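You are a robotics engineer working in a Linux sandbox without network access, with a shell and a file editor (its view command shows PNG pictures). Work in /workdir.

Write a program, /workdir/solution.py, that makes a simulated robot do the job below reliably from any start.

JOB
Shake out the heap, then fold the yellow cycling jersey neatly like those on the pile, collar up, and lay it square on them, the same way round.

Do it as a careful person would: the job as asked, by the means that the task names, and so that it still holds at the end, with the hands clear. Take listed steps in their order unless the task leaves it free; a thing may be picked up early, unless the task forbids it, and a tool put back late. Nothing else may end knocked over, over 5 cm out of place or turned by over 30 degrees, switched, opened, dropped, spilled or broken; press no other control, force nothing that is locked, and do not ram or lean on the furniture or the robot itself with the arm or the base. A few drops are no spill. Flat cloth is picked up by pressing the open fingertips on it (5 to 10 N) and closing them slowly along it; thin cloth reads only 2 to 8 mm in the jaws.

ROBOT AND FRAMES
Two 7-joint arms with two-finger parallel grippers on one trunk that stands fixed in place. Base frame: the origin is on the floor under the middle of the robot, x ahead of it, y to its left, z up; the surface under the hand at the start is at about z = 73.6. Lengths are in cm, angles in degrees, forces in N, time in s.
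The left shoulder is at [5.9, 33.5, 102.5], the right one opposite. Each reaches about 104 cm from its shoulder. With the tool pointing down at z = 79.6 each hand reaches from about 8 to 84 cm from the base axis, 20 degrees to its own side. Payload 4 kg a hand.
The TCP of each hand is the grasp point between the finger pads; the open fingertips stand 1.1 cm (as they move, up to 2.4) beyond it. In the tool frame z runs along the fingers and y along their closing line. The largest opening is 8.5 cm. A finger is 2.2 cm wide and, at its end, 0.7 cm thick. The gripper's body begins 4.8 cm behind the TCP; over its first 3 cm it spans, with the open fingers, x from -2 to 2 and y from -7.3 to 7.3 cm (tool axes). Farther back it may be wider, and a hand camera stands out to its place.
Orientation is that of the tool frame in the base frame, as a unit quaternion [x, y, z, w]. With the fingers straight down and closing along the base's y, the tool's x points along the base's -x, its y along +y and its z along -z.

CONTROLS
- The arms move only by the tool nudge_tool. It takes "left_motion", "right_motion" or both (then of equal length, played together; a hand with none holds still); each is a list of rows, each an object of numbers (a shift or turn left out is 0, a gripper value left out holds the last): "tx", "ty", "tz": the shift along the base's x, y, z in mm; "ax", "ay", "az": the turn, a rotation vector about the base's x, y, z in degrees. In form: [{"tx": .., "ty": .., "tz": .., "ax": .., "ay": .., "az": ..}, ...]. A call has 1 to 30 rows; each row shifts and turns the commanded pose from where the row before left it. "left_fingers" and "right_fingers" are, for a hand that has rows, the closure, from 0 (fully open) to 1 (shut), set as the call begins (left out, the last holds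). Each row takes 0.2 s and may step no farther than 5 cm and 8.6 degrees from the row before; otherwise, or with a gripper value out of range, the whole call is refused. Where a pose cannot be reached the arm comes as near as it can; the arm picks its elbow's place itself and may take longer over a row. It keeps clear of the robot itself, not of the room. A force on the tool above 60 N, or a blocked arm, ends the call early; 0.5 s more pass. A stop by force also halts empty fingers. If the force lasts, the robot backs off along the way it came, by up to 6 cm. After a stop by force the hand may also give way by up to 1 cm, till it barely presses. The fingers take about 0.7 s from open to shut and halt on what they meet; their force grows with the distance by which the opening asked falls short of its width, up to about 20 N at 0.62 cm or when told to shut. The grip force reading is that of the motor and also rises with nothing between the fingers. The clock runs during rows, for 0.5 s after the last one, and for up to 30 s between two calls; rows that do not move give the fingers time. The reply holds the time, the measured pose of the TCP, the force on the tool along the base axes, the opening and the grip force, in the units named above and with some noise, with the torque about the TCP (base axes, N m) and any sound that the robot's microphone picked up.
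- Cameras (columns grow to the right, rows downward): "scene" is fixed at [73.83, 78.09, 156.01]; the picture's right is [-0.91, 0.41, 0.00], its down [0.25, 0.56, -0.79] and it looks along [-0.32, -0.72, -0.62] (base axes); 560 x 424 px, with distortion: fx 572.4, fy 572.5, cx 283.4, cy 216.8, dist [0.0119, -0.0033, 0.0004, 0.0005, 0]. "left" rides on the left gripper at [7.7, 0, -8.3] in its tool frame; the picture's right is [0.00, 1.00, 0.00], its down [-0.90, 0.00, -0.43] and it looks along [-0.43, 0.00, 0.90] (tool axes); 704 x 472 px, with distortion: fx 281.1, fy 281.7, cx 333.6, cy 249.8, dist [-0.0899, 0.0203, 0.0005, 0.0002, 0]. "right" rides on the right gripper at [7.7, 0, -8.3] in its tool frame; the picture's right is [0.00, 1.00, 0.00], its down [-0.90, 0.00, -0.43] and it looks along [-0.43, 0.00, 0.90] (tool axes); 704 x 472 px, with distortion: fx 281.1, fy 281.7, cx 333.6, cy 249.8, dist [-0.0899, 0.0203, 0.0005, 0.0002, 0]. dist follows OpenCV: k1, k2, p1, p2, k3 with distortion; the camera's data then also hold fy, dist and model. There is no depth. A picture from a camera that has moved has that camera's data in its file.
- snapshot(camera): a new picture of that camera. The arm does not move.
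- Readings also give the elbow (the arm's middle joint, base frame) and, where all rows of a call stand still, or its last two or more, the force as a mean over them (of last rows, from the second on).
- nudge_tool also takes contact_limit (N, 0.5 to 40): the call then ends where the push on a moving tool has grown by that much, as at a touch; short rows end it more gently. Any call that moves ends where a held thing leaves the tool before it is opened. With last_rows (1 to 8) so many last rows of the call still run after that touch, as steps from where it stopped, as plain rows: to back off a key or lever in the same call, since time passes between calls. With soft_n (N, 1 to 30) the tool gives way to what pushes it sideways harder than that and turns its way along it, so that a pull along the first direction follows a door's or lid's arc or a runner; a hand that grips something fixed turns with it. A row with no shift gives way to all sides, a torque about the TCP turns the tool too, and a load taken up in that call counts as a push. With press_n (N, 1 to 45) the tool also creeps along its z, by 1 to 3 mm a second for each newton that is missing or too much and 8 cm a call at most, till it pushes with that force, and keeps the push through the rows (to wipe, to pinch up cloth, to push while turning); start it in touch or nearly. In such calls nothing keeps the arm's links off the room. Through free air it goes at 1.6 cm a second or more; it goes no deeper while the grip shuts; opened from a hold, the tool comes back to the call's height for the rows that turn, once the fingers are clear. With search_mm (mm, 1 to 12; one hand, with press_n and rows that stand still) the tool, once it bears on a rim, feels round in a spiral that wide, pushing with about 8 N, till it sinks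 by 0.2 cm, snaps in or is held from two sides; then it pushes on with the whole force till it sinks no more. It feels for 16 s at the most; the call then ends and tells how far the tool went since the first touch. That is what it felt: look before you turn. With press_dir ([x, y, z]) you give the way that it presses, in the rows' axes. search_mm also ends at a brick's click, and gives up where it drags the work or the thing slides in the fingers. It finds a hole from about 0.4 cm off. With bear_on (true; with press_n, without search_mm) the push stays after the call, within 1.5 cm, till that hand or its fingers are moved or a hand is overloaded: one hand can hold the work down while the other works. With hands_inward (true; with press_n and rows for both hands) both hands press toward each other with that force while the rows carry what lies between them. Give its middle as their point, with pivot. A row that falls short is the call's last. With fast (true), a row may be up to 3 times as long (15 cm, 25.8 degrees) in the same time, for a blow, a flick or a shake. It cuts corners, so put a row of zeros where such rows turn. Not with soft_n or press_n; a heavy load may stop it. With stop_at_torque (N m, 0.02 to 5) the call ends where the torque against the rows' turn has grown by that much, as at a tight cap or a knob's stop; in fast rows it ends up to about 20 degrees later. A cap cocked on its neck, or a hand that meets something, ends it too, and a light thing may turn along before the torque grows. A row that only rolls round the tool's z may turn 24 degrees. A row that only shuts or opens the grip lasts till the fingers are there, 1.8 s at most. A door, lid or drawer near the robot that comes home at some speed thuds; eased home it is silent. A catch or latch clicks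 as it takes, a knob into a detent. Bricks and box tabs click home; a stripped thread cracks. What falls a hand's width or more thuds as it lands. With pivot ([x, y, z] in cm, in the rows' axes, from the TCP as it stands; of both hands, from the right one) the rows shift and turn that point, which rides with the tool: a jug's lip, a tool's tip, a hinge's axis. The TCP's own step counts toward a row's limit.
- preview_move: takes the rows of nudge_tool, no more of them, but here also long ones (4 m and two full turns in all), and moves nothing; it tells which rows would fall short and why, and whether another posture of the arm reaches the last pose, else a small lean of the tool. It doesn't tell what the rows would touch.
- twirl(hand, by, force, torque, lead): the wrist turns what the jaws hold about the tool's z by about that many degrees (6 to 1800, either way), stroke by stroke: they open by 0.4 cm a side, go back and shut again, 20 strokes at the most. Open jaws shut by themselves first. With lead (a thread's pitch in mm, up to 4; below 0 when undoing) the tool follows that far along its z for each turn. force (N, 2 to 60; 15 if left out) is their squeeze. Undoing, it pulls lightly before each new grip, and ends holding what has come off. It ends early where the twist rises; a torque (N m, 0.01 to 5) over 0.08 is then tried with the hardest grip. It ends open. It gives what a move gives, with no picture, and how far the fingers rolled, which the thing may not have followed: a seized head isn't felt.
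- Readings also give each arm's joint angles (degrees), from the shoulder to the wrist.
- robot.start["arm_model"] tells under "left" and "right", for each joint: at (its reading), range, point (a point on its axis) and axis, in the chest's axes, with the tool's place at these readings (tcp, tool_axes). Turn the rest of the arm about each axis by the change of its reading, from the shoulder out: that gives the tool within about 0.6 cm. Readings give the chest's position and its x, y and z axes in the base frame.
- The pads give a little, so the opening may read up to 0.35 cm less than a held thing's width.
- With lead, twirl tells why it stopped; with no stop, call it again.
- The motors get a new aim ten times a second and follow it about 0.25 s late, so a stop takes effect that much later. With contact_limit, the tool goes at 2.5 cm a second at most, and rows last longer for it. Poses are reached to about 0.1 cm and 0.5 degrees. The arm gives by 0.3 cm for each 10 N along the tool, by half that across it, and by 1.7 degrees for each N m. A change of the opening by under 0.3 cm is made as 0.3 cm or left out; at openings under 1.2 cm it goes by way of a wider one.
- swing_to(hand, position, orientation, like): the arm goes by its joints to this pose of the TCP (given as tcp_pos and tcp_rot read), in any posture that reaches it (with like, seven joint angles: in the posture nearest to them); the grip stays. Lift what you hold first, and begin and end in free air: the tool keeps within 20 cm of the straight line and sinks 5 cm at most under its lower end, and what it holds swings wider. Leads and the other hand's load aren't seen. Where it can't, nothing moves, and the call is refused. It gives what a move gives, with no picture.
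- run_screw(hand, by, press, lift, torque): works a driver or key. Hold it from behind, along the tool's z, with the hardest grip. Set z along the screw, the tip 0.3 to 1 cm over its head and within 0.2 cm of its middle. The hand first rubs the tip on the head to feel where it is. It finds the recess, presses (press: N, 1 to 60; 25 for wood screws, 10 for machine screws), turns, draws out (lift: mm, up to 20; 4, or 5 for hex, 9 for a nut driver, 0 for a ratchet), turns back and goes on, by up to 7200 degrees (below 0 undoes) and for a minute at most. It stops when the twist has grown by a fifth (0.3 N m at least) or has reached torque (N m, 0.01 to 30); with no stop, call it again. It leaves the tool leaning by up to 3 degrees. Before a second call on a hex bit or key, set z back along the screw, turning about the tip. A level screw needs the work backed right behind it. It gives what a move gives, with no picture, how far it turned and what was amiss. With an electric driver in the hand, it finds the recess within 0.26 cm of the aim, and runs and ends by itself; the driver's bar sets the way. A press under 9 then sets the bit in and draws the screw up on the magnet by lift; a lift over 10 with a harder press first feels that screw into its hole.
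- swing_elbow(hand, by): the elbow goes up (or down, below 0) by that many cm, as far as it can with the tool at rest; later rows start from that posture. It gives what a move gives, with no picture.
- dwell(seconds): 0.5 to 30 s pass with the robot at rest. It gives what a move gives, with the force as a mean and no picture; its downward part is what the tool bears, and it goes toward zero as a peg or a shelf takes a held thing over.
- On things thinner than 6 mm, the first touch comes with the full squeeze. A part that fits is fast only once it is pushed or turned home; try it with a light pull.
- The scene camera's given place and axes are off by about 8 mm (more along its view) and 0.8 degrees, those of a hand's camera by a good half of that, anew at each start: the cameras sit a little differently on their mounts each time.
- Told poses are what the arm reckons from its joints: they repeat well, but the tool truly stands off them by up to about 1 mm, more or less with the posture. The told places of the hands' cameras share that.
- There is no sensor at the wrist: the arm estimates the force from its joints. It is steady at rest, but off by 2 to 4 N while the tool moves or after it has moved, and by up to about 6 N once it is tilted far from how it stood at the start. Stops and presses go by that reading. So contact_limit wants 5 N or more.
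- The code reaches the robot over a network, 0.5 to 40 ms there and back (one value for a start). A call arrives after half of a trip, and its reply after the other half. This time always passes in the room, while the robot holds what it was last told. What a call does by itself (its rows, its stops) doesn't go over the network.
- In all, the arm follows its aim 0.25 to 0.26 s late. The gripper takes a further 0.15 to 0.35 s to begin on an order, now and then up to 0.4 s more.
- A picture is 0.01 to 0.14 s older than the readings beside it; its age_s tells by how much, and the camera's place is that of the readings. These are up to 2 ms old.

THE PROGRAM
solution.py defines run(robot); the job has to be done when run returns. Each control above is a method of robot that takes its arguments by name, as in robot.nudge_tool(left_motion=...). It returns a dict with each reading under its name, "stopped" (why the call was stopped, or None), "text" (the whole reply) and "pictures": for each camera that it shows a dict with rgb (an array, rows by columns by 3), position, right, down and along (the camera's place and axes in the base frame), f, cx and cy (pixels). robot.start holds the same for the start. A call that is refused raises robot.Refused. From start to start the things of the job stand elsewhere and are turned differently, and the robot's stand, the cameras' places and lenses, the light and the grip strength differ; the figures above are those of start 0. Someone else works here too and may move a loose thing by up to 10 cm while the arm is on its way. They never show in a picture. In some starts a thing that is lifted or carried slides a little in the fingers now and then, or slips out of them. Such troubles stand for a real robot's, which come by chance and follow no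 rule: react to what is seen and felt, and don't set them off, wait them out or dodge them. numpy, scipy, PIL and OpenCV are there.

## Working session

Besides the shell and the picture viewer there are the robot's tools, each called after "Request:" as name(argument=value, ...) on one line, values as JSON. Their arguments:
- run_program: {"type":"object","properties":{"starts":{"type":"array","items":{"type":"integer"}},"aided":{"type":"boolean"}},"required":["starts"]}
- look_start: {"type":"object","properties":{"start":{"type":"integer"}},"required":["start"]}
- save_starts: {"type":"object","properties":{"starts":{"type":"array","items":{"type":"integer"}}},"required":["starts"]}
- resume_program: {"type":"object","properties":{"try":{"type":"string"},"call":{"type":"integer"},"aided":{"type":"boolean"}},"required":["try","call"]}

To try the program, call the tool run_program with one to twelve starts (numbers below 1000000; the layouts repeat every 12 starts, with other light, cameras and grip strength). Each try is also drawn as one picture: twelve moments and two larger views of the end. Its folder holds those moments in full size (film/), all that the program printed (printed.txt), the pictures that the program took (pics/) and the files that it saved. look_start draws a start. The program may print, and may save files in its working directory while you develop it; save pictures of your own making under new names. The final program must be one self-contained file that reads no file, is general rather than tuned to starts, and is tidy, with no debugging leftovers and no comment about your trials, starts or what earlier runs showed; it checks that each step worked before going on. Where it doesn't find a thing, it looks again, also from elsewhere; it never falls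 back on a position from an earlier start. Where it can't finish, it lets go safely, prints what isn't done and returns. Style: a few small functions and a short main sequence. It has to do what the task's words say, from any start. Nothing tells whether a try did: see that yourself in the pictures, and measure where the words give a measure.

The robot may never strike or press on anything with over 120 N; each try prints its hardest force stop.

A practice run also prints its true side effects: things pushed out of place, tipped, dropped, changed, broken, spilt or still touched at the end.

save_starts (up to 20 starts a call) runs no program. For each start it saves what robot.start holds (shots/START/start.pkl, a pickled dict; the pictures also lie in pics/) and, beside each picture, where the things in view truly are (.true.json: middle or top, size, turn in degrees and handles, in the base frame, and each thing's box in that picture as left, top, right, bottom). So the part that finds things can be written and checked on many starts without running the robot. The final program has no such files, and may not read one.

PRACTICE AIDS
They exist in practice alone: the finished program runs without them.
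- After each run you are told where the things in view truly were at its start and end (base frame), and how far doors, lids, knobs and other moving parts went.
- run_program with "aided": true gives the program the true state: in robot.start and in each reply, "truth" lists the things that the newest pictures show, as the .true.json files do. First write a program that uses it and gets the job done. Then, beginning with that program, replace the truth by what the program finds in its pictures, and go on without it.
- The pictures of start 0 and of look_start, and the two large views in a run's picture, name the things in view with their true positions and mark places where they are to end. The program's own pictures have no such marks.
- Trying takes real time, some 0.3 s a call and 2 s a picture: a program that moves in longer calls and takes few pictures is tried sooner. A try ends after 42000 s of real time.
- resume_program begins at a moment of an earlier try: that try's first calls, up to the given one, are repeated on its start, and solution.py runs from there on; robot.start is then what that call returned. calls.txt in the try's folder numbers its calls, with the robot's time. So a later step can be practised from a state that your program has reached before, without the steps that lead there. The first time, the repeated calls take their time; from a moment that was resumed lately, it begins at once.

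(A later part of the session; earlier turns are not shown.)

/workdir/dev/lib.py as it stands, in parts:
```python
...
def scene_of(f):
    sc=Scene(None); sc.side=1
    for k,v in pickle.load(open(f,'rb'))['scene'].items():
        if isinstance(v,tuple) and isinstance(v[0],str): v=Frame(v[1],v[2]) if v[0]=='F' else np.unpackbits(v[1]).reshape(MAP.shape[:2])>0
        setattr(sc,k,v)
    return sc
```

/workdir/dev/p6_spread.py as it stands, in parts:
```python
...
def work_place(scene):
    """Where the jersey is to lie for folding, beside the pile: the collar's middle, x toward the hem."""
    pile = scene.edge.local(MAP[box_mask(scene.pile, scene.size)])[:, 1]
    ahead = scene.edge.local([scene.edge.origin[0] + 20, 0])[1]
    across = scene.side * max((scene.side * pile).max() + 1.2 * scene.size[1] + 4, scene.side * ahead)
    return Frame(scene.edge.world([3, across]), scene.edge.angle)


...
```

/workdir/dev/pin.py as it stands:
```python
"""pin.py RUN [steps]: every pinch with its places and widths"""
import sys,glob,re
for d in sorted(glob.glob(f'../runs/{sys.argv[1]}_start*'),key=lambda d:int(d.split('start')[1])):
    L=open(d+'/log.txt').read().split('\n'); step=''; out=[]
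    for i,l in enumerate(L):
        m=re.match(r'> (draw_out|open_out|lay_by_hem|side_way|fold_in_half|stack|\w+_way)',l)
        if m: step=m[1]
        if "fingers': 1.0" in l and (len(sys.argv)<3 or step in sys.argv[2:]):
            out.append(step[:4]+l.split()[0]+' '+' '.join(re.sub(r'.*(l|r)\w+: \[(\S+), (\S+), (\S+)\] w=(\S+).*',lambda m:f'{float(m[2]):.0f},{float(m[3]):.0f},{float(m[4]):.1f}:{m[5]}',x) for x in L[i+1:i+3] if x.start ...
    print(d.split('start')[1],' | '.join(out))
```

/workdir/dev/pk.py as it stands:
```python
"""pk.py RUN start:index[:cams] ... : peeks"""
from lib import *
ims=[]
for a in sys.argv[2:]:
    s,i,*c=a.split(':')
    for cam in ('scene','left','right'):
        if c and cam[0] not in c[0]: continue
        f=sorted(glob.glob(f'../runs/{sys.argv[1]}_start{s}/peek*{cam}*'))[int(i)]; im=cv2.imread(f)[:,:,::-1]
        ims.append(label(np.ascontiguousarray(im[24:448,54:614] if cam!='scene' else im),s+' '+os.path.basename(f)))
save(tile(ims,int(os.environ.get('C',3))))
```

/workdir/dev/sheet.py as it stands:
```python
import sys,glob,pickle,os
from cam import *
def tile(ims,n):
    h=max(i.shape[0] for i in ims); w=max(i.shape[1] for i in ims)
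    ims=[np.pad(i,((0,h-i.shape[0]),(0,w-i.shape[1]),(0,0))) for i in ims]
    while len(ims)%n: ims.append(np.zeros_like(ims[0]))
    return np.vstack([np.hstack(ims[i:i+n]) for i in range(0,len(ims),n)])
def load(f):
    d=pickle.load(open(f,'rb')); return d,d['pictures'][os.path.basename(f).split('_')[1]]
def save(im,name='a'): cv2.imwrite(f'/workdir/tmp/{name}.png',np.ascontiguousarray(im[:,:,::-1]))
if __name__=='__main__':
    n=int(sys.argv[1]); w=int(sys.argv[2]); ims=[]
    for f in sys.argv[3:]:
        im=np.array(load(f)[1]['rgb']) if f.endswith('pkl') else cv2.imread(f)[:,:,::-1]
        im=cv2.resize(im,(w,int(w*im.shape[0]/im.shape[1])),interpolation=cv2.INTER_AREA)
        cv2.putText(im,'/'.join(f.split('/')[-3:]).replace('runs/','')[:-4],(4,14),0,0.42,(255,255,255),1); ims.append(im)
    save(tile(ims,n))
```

View /workdir/tmp/b.png

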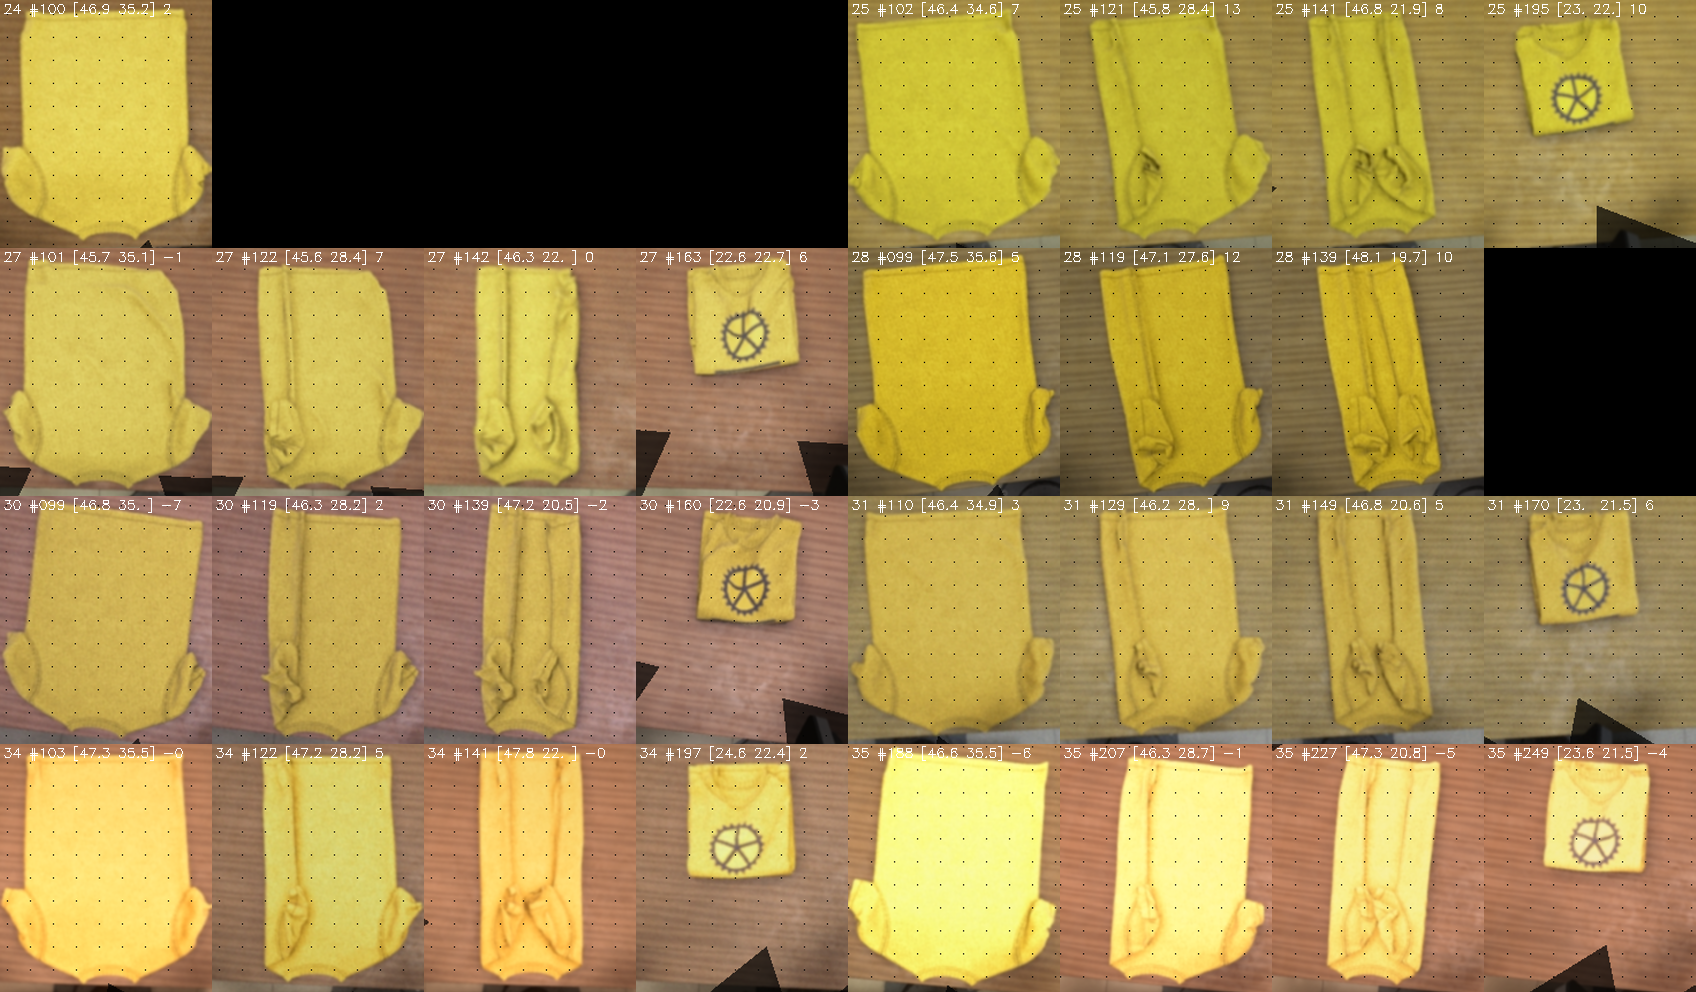

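View /workdir/tmp/a.png

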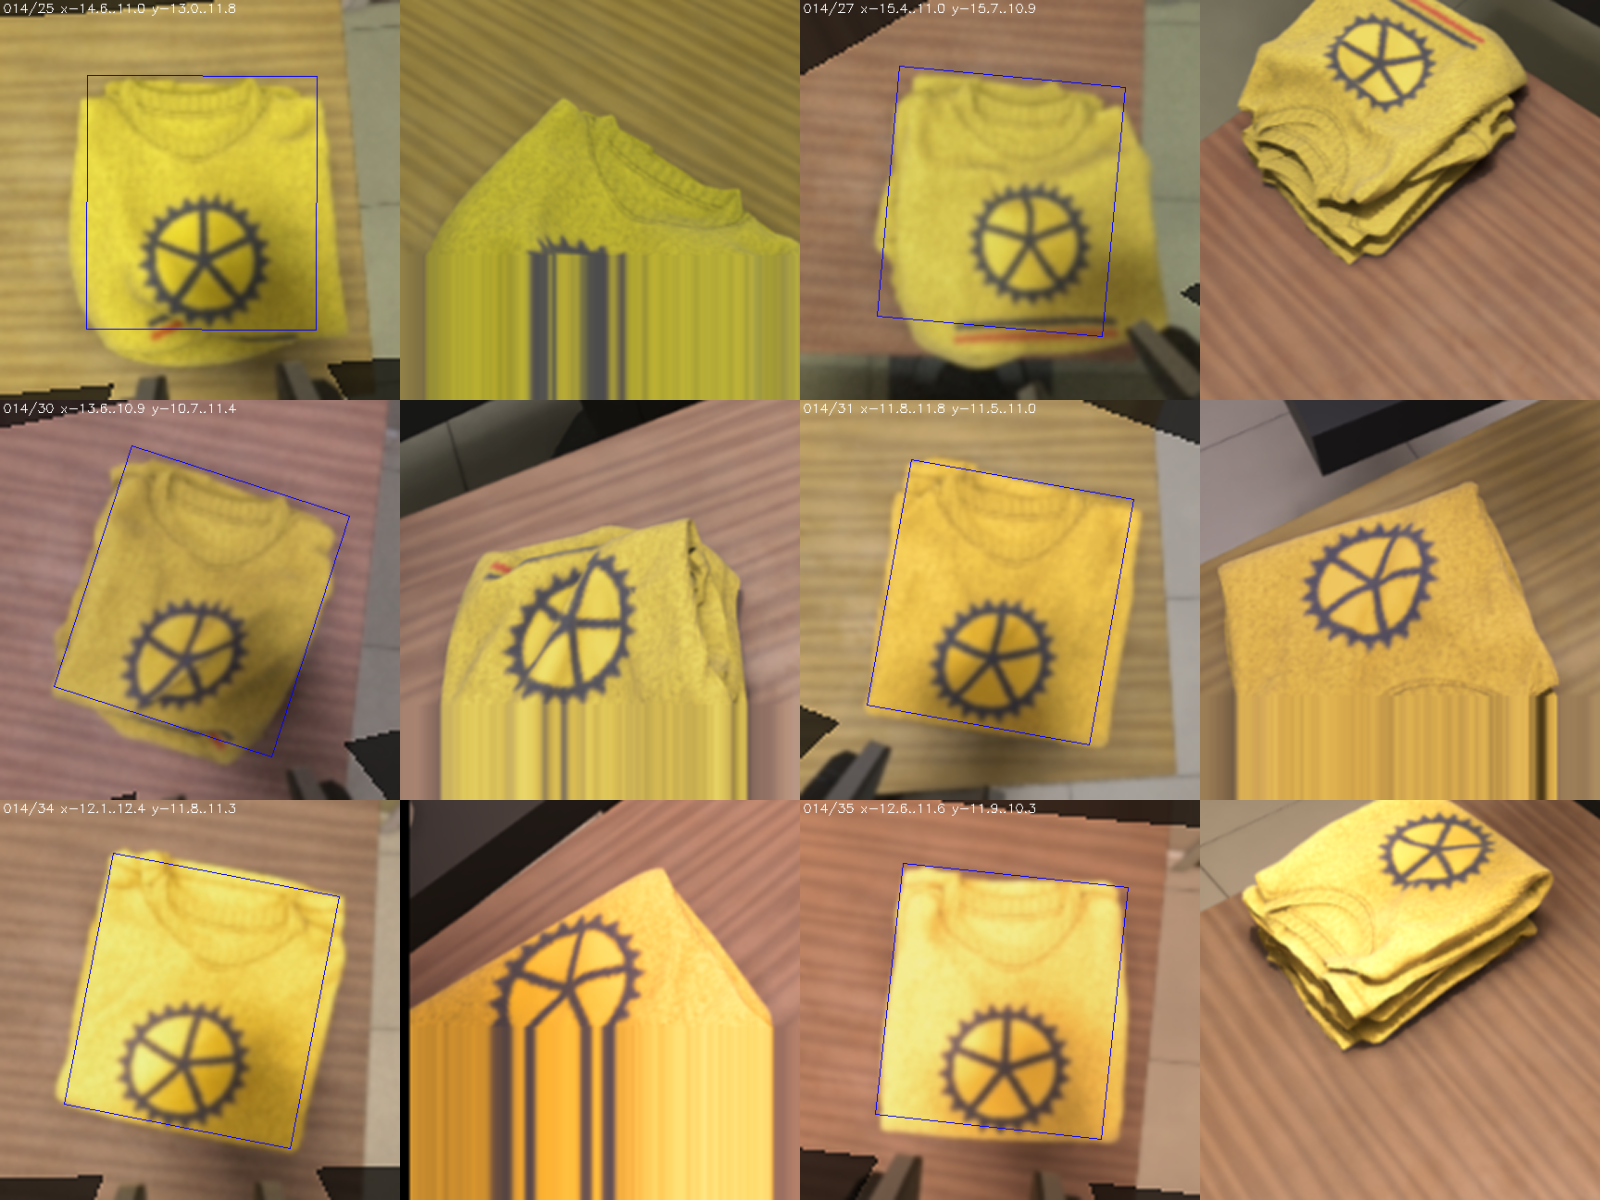

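```bash
cd /workdir/dev; (python3 t7.py 014 0 > ../tmp/t70.txt 2>&1 &) ; python3 t7.py 014 1 > ../tmp/t71.txt 2>&1; sleep 5; sort ../tmp/t70.txt ../tmp/t71.txt | cut -c1-220; python3 pin.py 014 side_way fold_in_half stack
```

```text
24 1 err [ 1.9  1.2  0.1 -1.2 -2.5] shift hem,neck [ 2.1 -0.1] | l [-1.8 16.4] z0=[0 0] z1=[11 42] yaw=0 | r [-39.1  20.4] z0=[37 23] z1=[ 0 42] yaw=30
25 -1 err [0.8 1.8 1.8 1.9 1.9] shift hem,neck [1.6 0. ] | l [ -2.4 -16.2] z0=[19  3] z1=[ 11 -42] yaw=0 | r [-35.5 -22.9] z0=[0 0] z1=[  6 -33] yaw=0
25 1 err [1.8 1.7 1.1 1.  1.1] shift hem,neck [2. 1.] | l [-1.6 16.7] z0=[10  1] z1=[11 33] yaw=0 | r [-35.6  21.2] z0=[5 1] z1=[-5 42] yaw=0
26 -1 err [2.2 1.6 0.8 1.2 1.4] shift hem,neck [1.7 0.8] | r [ -2.5 -17.9] z0=[28  0] z1=[ 38 -11] yaw=0 | l [-37.8 -22. ] z0=[33  0] z1=[  0 -42] yaw=0
26 1 err [1.7 2.2 1.6 1.  1. ] shift hem,neck [1.9 0.4] | l [-2.4 16.9] z0=[33 -1] z1=[38 11] yaw=0 | r [-36.4  19.9] z0=[24 -1] z1=[ 0 42] yaw=0
27 -1 err [2.  2.4 1.3 1.4 1.3] shift hem,neck [1.8 0.3] | l [ -3.7 -14.6] z0=[10  0] z1=[ 10 -46] yaw=0 | r [-35.2 -21.9] z0=[0 0] z1=[18  0] yaw=0
27 1 err [ 1.9  1.6  0.6  0.3 -0.2] shift hem,neck [ 0.4 -0.6] | l [-1.4 15.8] z0=[15  0] z1=[16 42] yaw=0 | r [-36.6  18.8] z0=[36 30] z1=[ 0 42] yaw=40
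28 -1 err [1.6 2.1 1.9 1.6 1.3] shift hem,neck [1.3 1.1] | l [ -3.3 -19. ] z0=[5 1] z1=[ 11 -42] yaw=-0 | r [-41.5 -19.3] z0=[0 0] z1=[ 12 -23] yaw=0
28 1 err [ 1.3  1.3  0.4 -0.7 -1.5] shift hem,neck [2.4 0.2] | l [-1.9 17.1] z0=[0 0] z1=[ 5 42] yaw=0 | r [-38.3  20.9] z0=[35 26] z1=[-5 42] yaw=30
29 -1 err [1.7 1.8 2.  1.7 1.5] shift hem,neck [1.7 0.1] | l [ -3.6 -18.5] z0=[15  2] z1=[  5 -42] yaw=0 | r [-38.7 -21.3] z0=[0 0] z1=[ 6 -6] yaw=0
29 1 err [ 1.3  0.7 -0.3 -1.5 -2.4] shift hem,neck [ 1.5 -0.6] | l [-2.  15.9] z0=[10  0] z1=[11 38] yaw=0 | r [-37.4  21.1] z0=[33 28] z1=[ 0 42] yaw=40
30 -1 err [1.6 2.  1.8 1.6 1.3] shift hem,neck [ 1.2 -0. ] | l [ -3.  -18.4] z0=[24  0] z1=[ 11 -42] yaw=-0 | r [-37.2 -21.4] z0=[0 0] z1=[  6 -12] yaw=-0
30 1 err [ 2.3  2.   1.1 -0.4 -1.6] shift hem,neck [ 3.2 -0.6] | l [-2.  17.2] z0=[19 -2] z1=[27 32] yaw=0 | r [-38.2  19.3] z0=[37 16] z1=[ 5 42] yaw=30
31 -1 err [1.1 1.4 1.2 1.2 1.1] shift hem,neck [1.3 0.7] | r [ -3.2 -16.8] z0=[10  1] z1=[ 22 -28] yaw=0 | l [-37.4 -19.9] z0=[0 0] z1=[ -5 -42] yaw=0
31 1 err [1.4 1.7 1.3 1.2 1.1] shift hem,neck [1.3 1.3] | l [-1.7 16.3] z0=[0 0] z1=[16 33] yaw=0 | r [-36.9  20.6] z0=[0 0] z1=[-5 42] yaw=0
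34 -1 err [1.8 2.2 1.8 1.6 1.5] shift hem,neck [1.9 0.7] | l [ -2.6 -16.1] z0=[15  0] z1=[  0 -42] yaw=0 | r [-36.8 -20.9] z0=[0 0] z1=[  0 -38] yaw=0
34 1 err [1.5 1.6 1.3 1.5 1.6] shift hem,neck [1.2 1.2] | l [-1.5 16.1] z0=[10  0] z1=[11 33] yaw=0 | r [-36.2  20.3] z0=[0 0] z1=[ 0 42] yaw=0
35 -1 err [2.1 1.9 1.5 1.3 1.3] shift hem,neck [1.6 1.2] | r [ -2.6 -17.5] z0=[0 0] z1=[ 17 -23] yaw=-0 | l [-36.6 -20.8] z0=[0 0] z1=[ -5 -42] yaw=-0
35 1 err [1.1 1.9 1.5 1.4 1.2] shift hem,neck [1.5 1.5] | l [-2.1 16.5] z0=[10 -1] z1=[22 28] yaw=0 | r [-36.9  20.6] z0=[-10   1] z1=[ 0 42] yaw=0
24 side#108 73,36,76.2:0.29 35,38,76.1:0.29
25 side#110 71,29,76.7:0.35 37,30,76.7:0.38 | side#129 75,-1,76.8:0.32 43,-13,76.7:0.26 | fold#149 29,17,76.8:0.0 32,-2,76.8:0.32 | fold#166 29,17,76.8:0.0 32,-1,76.8:0.38 | fold#183 29,17,76.9:0.35 33,-1,76.8:0.48 | stac#203 67,23,77.1:0.61 70,5,77.3:0.48
26 side#119 87,16,76.6:0.31 53,20,76.8:0.43 | side#140 51,-21,76.8:0.29 87,-17,76.8:0.24 | fold#161 44,9,76.7:0.12 44,-9,76.8:0.36
27 side#110 80,46,77.0:0.3 44,49,76.8:0.15 | side#130 77,17,77.0:0.27 46,8,77.0:0.23 | fold#151 36,39,77.0:0.3 36,20,77.0:0.34 | stac#172 76,38,77.4:0.49 76,21,77.1:0.84
28 side#107 68,38,76.0:0.23 31,37,76.0:0.21 | side#127 71,6,76.1:0.23 34,-2,75.9:0.29 | fold#149 23,22,83.1:0.0 27,7,79.0:0.0 | fold#167 24,22,82.7:0.0 27,7,78.9:0.0 | fold#185 24,22,80.7:0.0 28,7,79.4:0.0 | fold#203 25,22,81.2:0.0 28,7,78.6:0.0
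29 side#108 76,41,77.5:0.32 40,46,77.3:0.24 | side#128 77,11,77.5:0.28 42,5,77.4:0.24 | fold#149 31,31,77.5:0.0 34,15,77.6:0.4 | fold#165 31,31,77.5:0.24 34,15,77.5:0.6
30 side#107 84,32,76.3:0.2 47,38,76.3:0.33 | side#127 80,1,76.5:0.29 45,-1,76.5:0.23 | fold#148 37,27,76.4:0.2 38,10,76.5:0.2 | stac#169 79,24,76.7:0.85 77,9,76.9:0.52
31 side#118 68,19,77.5:0.32 32,20,77.5:0.35 | side#137 36,-19,77.6:0.35 70,-12,77.6:0.32 | fold#157 26,7,77.7:0.35 27,-10,77.7:0.2 | stac#178 65,11,77.9:0.72 67,-6,78.0:0.64
32 
33 
34 side#111 70,25,76.2:0.36 35,28,76.2:0.32 | side#129 69,-6,76.3:0.32 35,-11,76.1:0.27 | fold#150 26,18,76.2:0.0 26,-1,76.1:0.21 | fold#167 25,17,76.2:0.0 27,-1,76.1:0.36 | fold#184 25,17,76.2:0.27 27,-1,76.1:0.36 | stac#206 65,18,76.5:0.53 66,0,76.4:0.57
35 side#196 71,15,77.7:0.31 37,23,77.6:0.37 | side#216 34,-17,77.6:0.37 68,-16,77.4:0.25 | fold#236 28,11,77.8:0.15 26,-5,77.8:0.37 | stac#258 68,7,78.0:0.68 67,-8,78.0:0.87
```

```bash
cd /workdir/dev; cat > t8.py <<'E'
from lib import *
for s in range(24,36):
    f=sorted(glob.glob(f'../runs/014_start{s}/snap*'))[12]; sc=scene_of(f); w=work_place(sc)
    print(s,'edge',sc.edge.origin.round(1),round(sc.edge.angle),'h',round(sc.height,1),'pile',sc.pile.origin.round(1),round(sc.pile.angle),sc.size.round(1),'side',sc.side,'work',w.origin.round(1),'heap',sc.jersey_at.round())
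E
python3 t8.py
```

```text
24 edge [25.   0.7] 2 h 73.5 pile [ 50.4 -21.7] 2 [23.6 21.3] side 1.0 work [27.5 18. ] heap [53. 11.]
25 edge [26.2  2.3] 5 h 74.0 pile [ 49.6 -29.3] 0 [22.8 20.7] side 1.0 work [28.6  9. ] heap [61.  2.]
26 edge [40.1 -3.9] -6 h 73.9 pile [ 62.4 -40.8] -6 [22.8 20.6] side 1.0 work [43.6  1.6] heap [ 64. -16.]
27 edge [31.5 -0.8] -2 h 74.2 pile [47.7 -8.5] -5 [22.5 20.4] side 1.0 work [35.3 31.1] heap [62. 18.]
28 edge [23.8  2.9] 7 h 73.3 pile [ 54.3 -20.6] 0 [23.  20.8] side 1.0 work [25.2 16.4] heap [58.  5.]
29 edge [28.5 -0.2] 0 h 74.7 pile [ 48.2 -15.8] -9 [23.1 20.9] side 1.0 work [31.7 25.4] heap [53. 15.]
30 edge [31.8 -3.6] -6 h 73.6 pile [ 54. -22.] -18 [22.8 20.6] side 1.0 work [37.6 21. ] heap [56.  7.]
31 edge [22.2  1.4] 4 h 74.9 pile [ 44.6 -49.2] -10 [22.5 20.3] side 1.0 work [25.4 -1. ] heap [ 55. -26.]
32 edge [26.1 -3. ] -6 h 73.0 pile [ 42.9 -25.6] -6 [22.8 20.5] side 1.0 work [31.1 15. ] heap [56.  0.]
33 edge [22.2 -1.2] -3 h 74.8 pile [ 46.1 -30.1] -12 [22.5 20.3] side 1.0 work [25.9 11. ] heap [54. -2.]
34 edge [21.2 -0.6] -2 h 73.4 pile [ 42.  -32.3] -11 [23.1 20.8] side 1.0 work [24.5  9.2] heap [53. -8.]
35 edge [22.6 -2.2] -6 h 75.0 pile [ 46.  -38.1] -6 [22.8 20.4] side 1.0 work [26.1  2.9] heap [ 55. -14.]
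```

```bash
cd /workdir/dev; C=3 python3 pk.py 014 24:0 30:0 31:0; grep -n -A22 "side_way" ../runs/014_start24/log.txt | sed -n 1,60p | cut -c1-230; grep -A8 "#109 " ../runs/014_start24/log.txt | cut -c1-250
```

```text
221:> side_way (after #100)
222-> plan (after #100)
223-   cost 107 {'left': [72.7, 35.9], 'right': [35.2, 38.6]}
224-  #101 [2917s t=265.4] swing_to {'hand': 'left'}  
225-      left: [72.67, 47.98, 87.83] w=8.48 F=[-1.1, 0.4, 0.6] q=[-12, 62, 1, 35, -1, 83, 11]
226-  #102 [2923s t=272.7] swing_to {'hand': 'right'}  
227-      right: [34.31, 26.1, 87.81] w=8.51 F=[2.8, -1.4, 0.2] q=[79, 43, -1, 101, 94, 35, -130]
228-  #103 [2925s t=274.1] nudge_tool {'left_motion': 3, 'right_motion': 3}  
229-      left: [72.68, 35.95, 87.78] w=8.48 F=[-1.7, 1.0, -0.8] q=[-2, 59, 2, 42, -1, 80, 1] 
230-      right: [34.4, 38.07, 87.86] w=8.51 F=[3.9, -1.8, -0.5] q=[79, 55, -6, 73, 76, 41, -105]
231-  #104 snap left ([[75.0, 36.1, 73.9], [75.0, 2.1, 73.7], [41.6, 0.3, 73.7], [40.3, 36.4, 73.7]], [27.9, 17.9, 73.8], 0.94, 77.1)
232-  #105 snap right ([[75.0, 36.1, 73.9], [75.0, 2.1, 73.7], [41.6, 0.3, 73.7], [40.3, 36.4, 73.7]], [27.9, 17.9, 73.8], 0.94, 77.1)
233-  #106 [2948s t=276.4] nudge_tool {'left_motion': 5, 'right_motion': 5, 'left_fingers': 0.5294117647058824, 'right_fingers': 0.5294117647058824}  
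234-      left: [72.7, 35.9, 76.4] w=4.0 F=[-0.8, 0.2, 0.6] q=[-2, 65, 1, 49, -1, 66, 1] 
235-      right: [34.4, 37.99, 76.42] w=4.0 F=[2.6, -1.2, -1.1] q=[81, 66, -1, 73, 86, 37, -121]
236-  #107 [2993s t=277.7] nudge_tool {'left_motion': 4, 'right_motion': 4, 'press_n': 8.0}  
237-      left: [72.71, 35.91, 76.03] w=4.0 F=[-1.7, 0.1, 7.2] q=[-2, 65, 1, 49, -1, 66, 1] 
238-      right: [34.45, 38.17, 75.97] w=4.06 F=[3.1, -3.5, 7.7] q=[82, 66, -1, 72, 86, 37, -122]
239-  #108 [3057s t=279.2] nudge_tool {'left_motion': 1, 'right_motion': 1, 'press_n': 8.0, 'left_fingers': 1.0, 'right_fingers': 1.0}  
240-      left: [72.85, 35.68, 76.19] w=0.29 F=[-0.7, -2.8, 7.5] q=[-2, 65, 1, 49, -2, 65, 1] 
241-      right: [34.68, 38.11, 76.1] w=0.29 F=[3.0, -2.8, 7.4] q=[82, 66, 0, 73, 87, 37, -123]
242-  #109 [3249s t=283.4] nudge_tool {'left_motion': 18, 'right_motion': 18}  
243-      left: [72.36, 26.8, 76.9] w=0.29 F=[-0.4, 0.4, 1.8] q=[35, 77, 28, 47, 22, 71, -37] 
  #109 [3249s t=283.4] nudge_tool {'left_motion': 18, 'right_motion': 18}  
      left: [72.36, 26.8, 76.9] w=0.29 F=[-0.4, 0.4, 1.8] q=[35, 77, 28, 47, 22, 71, -37] 
      right: [35.54, 21.15, 76.82] w=0.29 F=[3.1, -0.9, 1.0] q=[31, 56, -22, 108, 53, -23, -61]
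  #112 peek ([[74.8, 27.8, 76.9], [74.7, 3.9, 73.7], [41.7, 0.3, 73.7], [33.9, 28.4, 75.0]], [27.3, 18.4, 73.8], 0.72, 76.9)
  #113 [3313s t=284.7] nudge_tool {'left_motion': 1, 'right_motion': 1, 'left_fingers': 0.7058823529411764, 'right_fingers': 0.7058823529411764}  
      left: [72.37, 26.86, 76.84] w=2.5 F=[0.1, -0.1, 2.2] q=[35, 77, 28, 47, 22, 71, -37] 
      right: [35.5, 21.23, 76.93] w=2.53 F=[2.3, -0.5, 3.3] q=[31, 56, -22, 108, 53, -23, -61]
  #114 [3354s t=286.0] nudge_tool {'left_motion': 3, 'right_motion': 3}  
      left: [71.62, 23.91, 88.42] w=2.5 F=[0.2, 0.9, 0.0] q=[37, 68, 29, 44, 23, 81, -31] 
```

View /workdir/tmp/a.png

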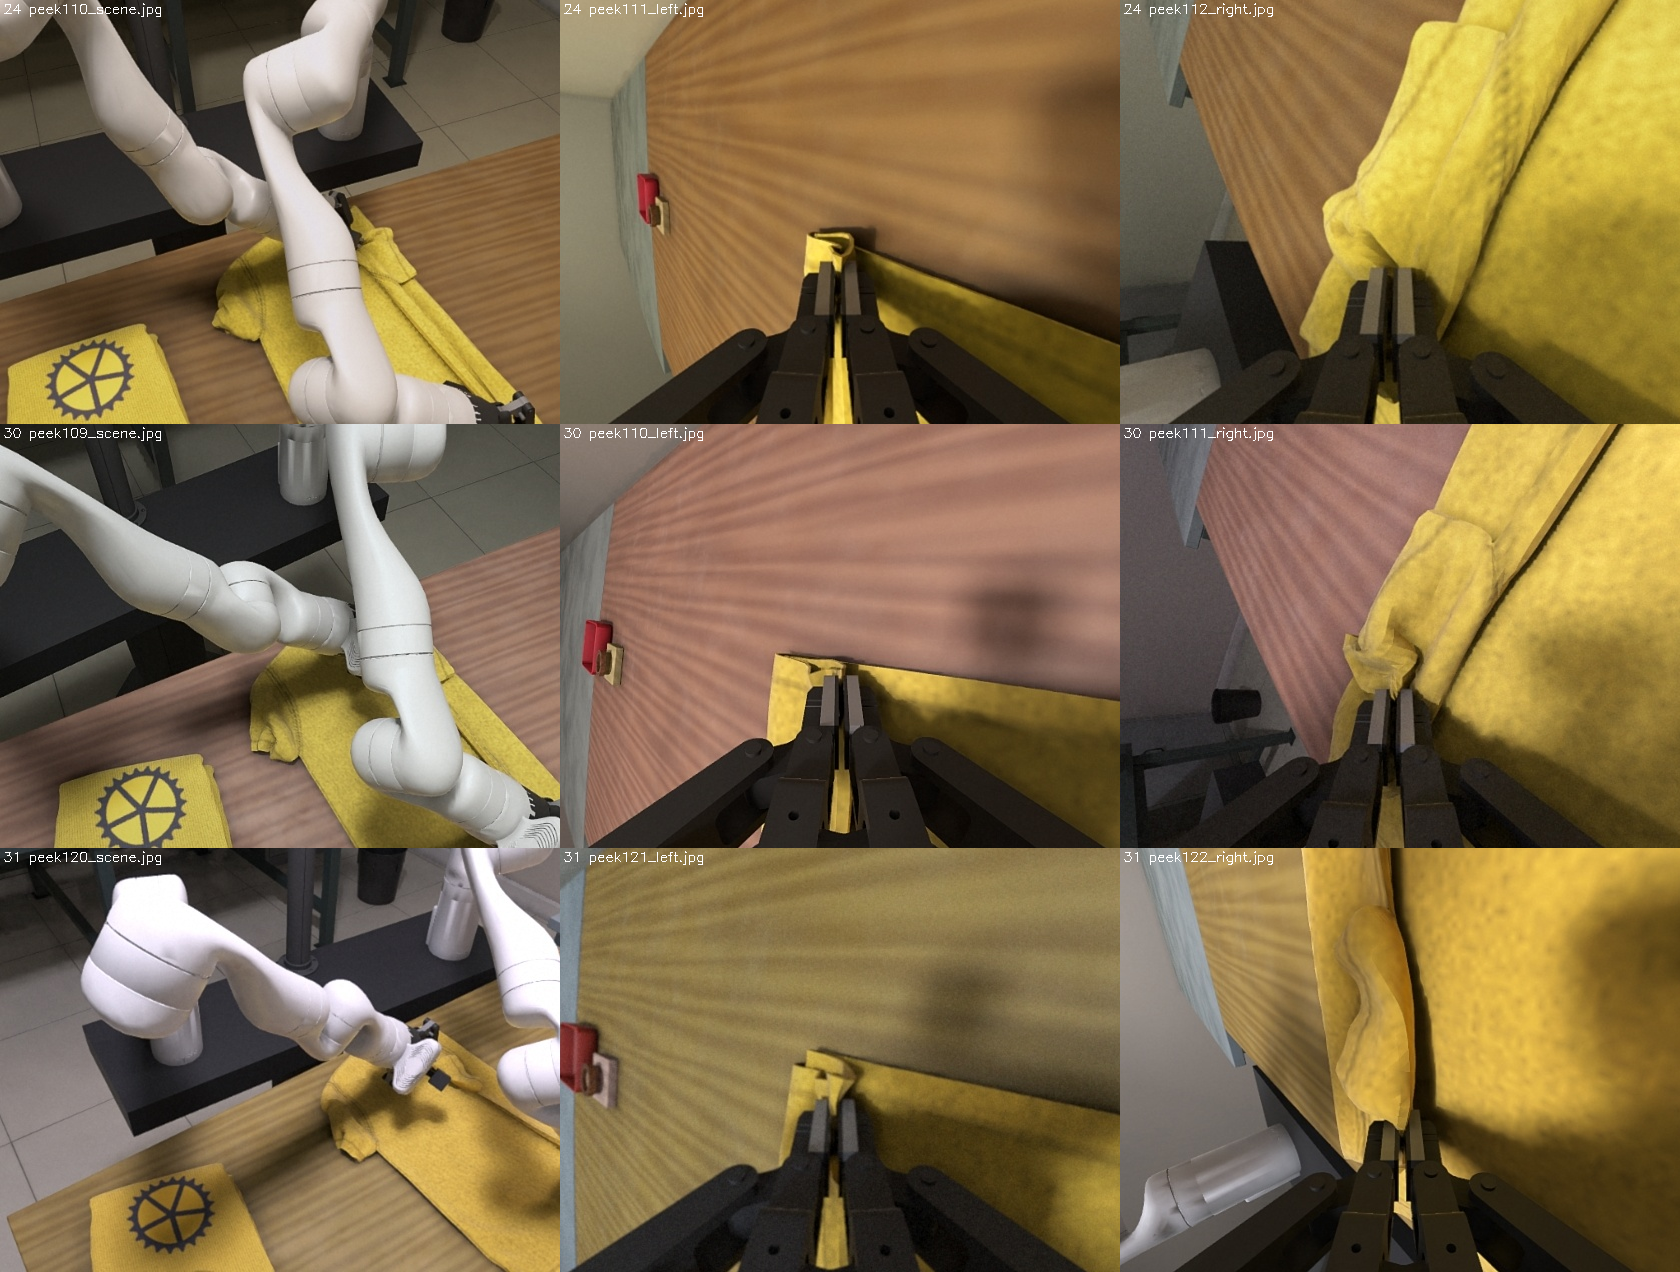

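```bash
cd /workdir/dev; C=4 python3 pk.py 014 25:-2:lr 30:-2:lr 31:-2:lr 35:-2:lr 25:-1:lr 30:-1:lr; for s in 25 31 34 35; do grep "snap\|peek" ../runs/014_start$s/log.txt | tail -14 | sed 's/(\[\[.*\]\], / /' | cut -c1-70 | tr '\n' ';'; echo; done
```

```text
  #173 snap left  [27.9, 8.0, 74.2], 0.57, 77.9);  #174 snap right  [27.9, 8.0, 74.2], 0.57, 77.9);  #178 snap left  [27.9, 8.0, 74.2], 0.57, 77.9);  #179 snap right  [27.9, 8.0, 74.2], 0.57, 77.9);  #187 peek  [65.4, 13.8, 78.2], 0.29, 79.1);  #194 snap left  [72.1, 15.3, 74.8], 0.29, 78.0);  #195 snap right  [72.1, 15.3, 74.8], 0.29, 78.0);  #199 snap left  [72.1, 15.3, 74.8], 0.29, 78.0);  #200 snap right  [72.1, 15.3, 74.8], 0.29, 78.0);  #206 peek  [71.7, 15.6, 75.5], 0.29, 77.7);  #208 snap left  [38.6, -28.0, 102.9], 0.17, 104.8);  #209 snap right  [38.6, -28.0, 102.9], 0.16, 104.8);  #213 peek  [59.2, -27.9, 79.3], 0.32, 83.0);  #218 snap right  [59.5, -28.1, 78.4], 0.32, 82.8);
  #148 snap left  [24.5, -1.0, 75.1], 0.56, 79.1);  #149 snap right  [24.5, -1.0, 75.1], 0.56, 79.1);  #153 snap left  [24.5, -1.0, 75.1], 0.56, 79.1);  #154 snap right  [24.5, -1.0, 75.1], 0.56, 79.1);  #161 peek  [65.1, 3.5, 78.2], 0.29, 79.9);  #169 snap left  [68.4, 4.0, 75.5], 0.29, 78.4);  #170 snap right  [68.4, 4.0, 75.5], 0.29, 78.4);  #174 snap left  [68.4, 4.0, 75.5], 0.29, 78.4);  #175 snap right  [68.4, 4.0, 75.5], 0.29, 78.4);  #181 peek  [68.4, 3.7, 75.9], 0.28, 78.5);  #183 snap left  [33.6, -45.8, 103.8], 0.15, 106.0);  #184 snap right  [33.6, -45.8, 103.8], 0.15, 106.0);  #188 peek  [53.7, -49.4, 80.4], 0.29, 82.5);  #193 snap right  [53.9, -49.9, 79.6], 0.29, 82.7);
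  #174 snap left  [23.5, 7.7, 73.6], 0.57, 77.1);  #175 snap right  [23.5, 7.7, 73.6], 0.57, 77.1);  #179 snap left  [23.5, 7.7, 73.6], 0.57, 77.1);  #180 snap right  [23.5, 7.7, 73.6], 0.57, 77.1);  #188 peek  [61.9, 8.7, 76.7], 0.31, 77.9);  #196 snap left  [66.2, 9.3, 74.0], 0.31, 76.8);  #197 snap right  [66.2, 9.3, 74.0], 0.31, 76.8);  #201 snap left  [66.2, 9.3, 74.0], 0.31, 76.8);  #202 snap right  [66.2, 9.3, 74.0], 0.31, 76.8);  #209 peek  [66.5, 9.7, 74.3], 0.29, 77.3);  #211 snap left  [29.2, -29.3, 103.7], 0.15, 106.4);  #212 snap right  [29.2, -29.3, 103.7], 0.15, 106.4);  #216 peek  [50.5, -33.2, 78.9], 0.3, 81.2);  #221 snap right  [50.6, -34.1, 78.1], 0.3, 81.0);
  #226 snap left  [25.3, 3.4, 75.1], 0.55, 79.4);  #227 snap right  [25.3, 3.4, 75.1], 0.55, 79.4);  #231 snap left  [25.3, 3.4, 75.1], 0.55, 79.4);  #232 snap right  [25.3, 3.4, 75.1], 0.55, 79.4);  #240 peek  [65.7, -0.6, 78.3], 0.29, 79.1);  #248 snap left  [69.6, -0.2, 75.6], 0.29, 78.7);  #249 snap right  [69.6, -0.2, 75.6], 0.29, 78.7);  #253 snap left  [69.6, -0.2, 75.6], 0.29, 78.7);  #254 snap right  [69.6, -0.2, 75.6], 0.29, 78.7);  #261 peek  [69.3, -0.5, 75.8], 0.27, 79.0);  #263 snap left  [34.3, -36.8, 104.4], 0.17, 106.5);  #264 snap right  [34.2, -36.8, 104.4], 0.17, 106.5);  #268 peek  [55.2, -39.2, 80.5], 0.27, 83.1);  #273 snap right  [55.7, -38.8, 79.7], 0.28, 82.9);
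```

View /workdir/tmp/a.png

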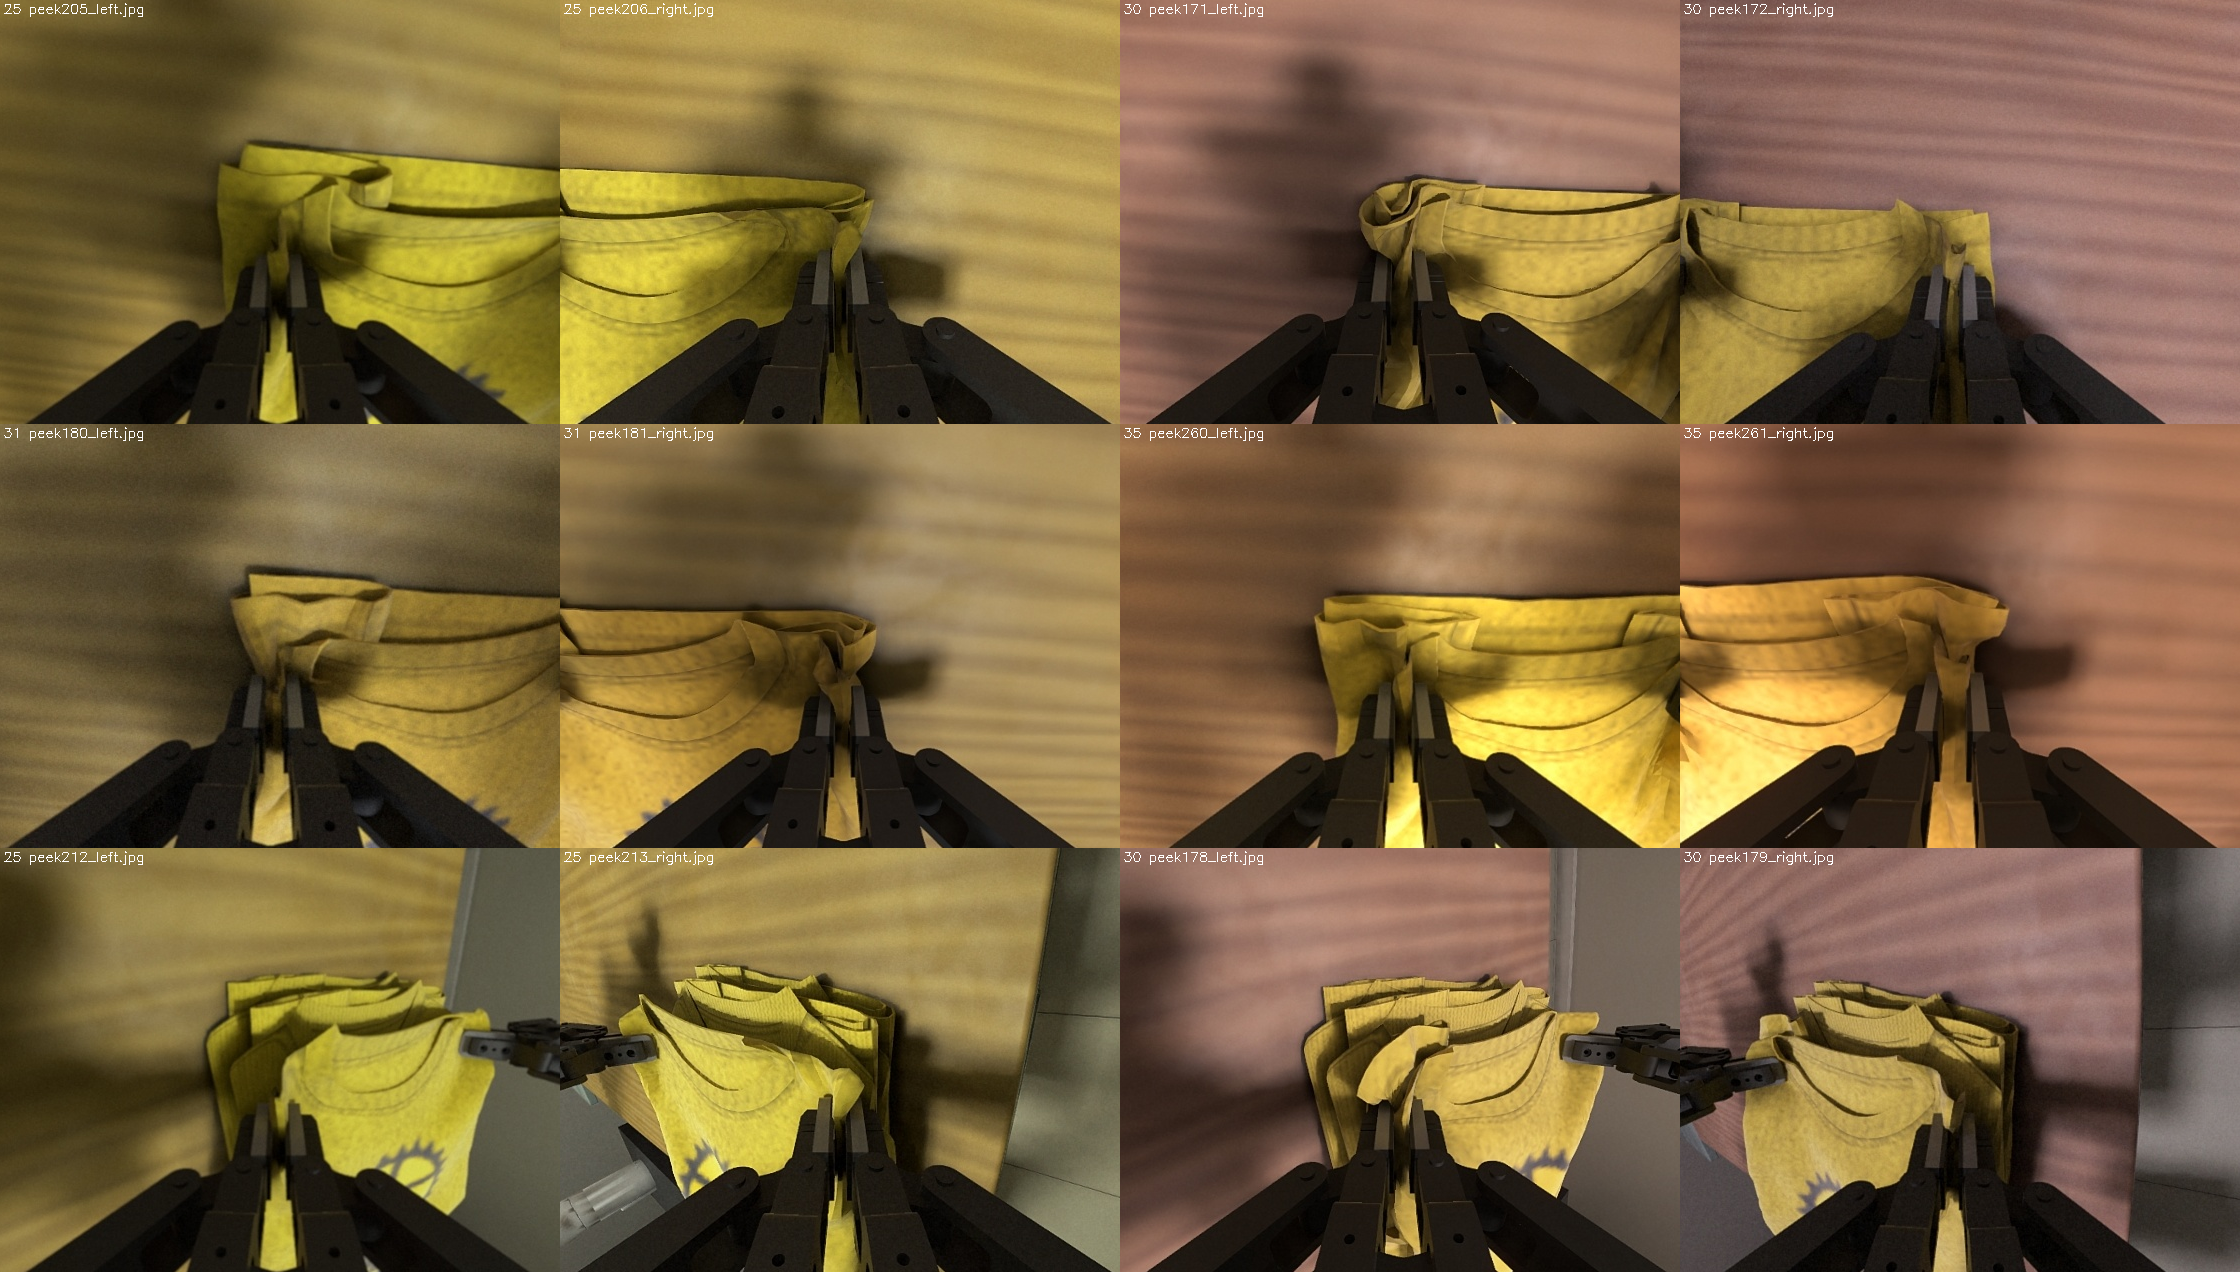

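```bash
cd /workdir/dev; SL=0,11 K=0.68 C=1 python3 looks.py 014 32 33 35 29; cp ../tmp/a.png ../tmp/b.png;  SL=0,5 K=0.68 C=2 python3 looks.py 014 24 25 26 27 28 30 31 34
```

```text
(no output)
```

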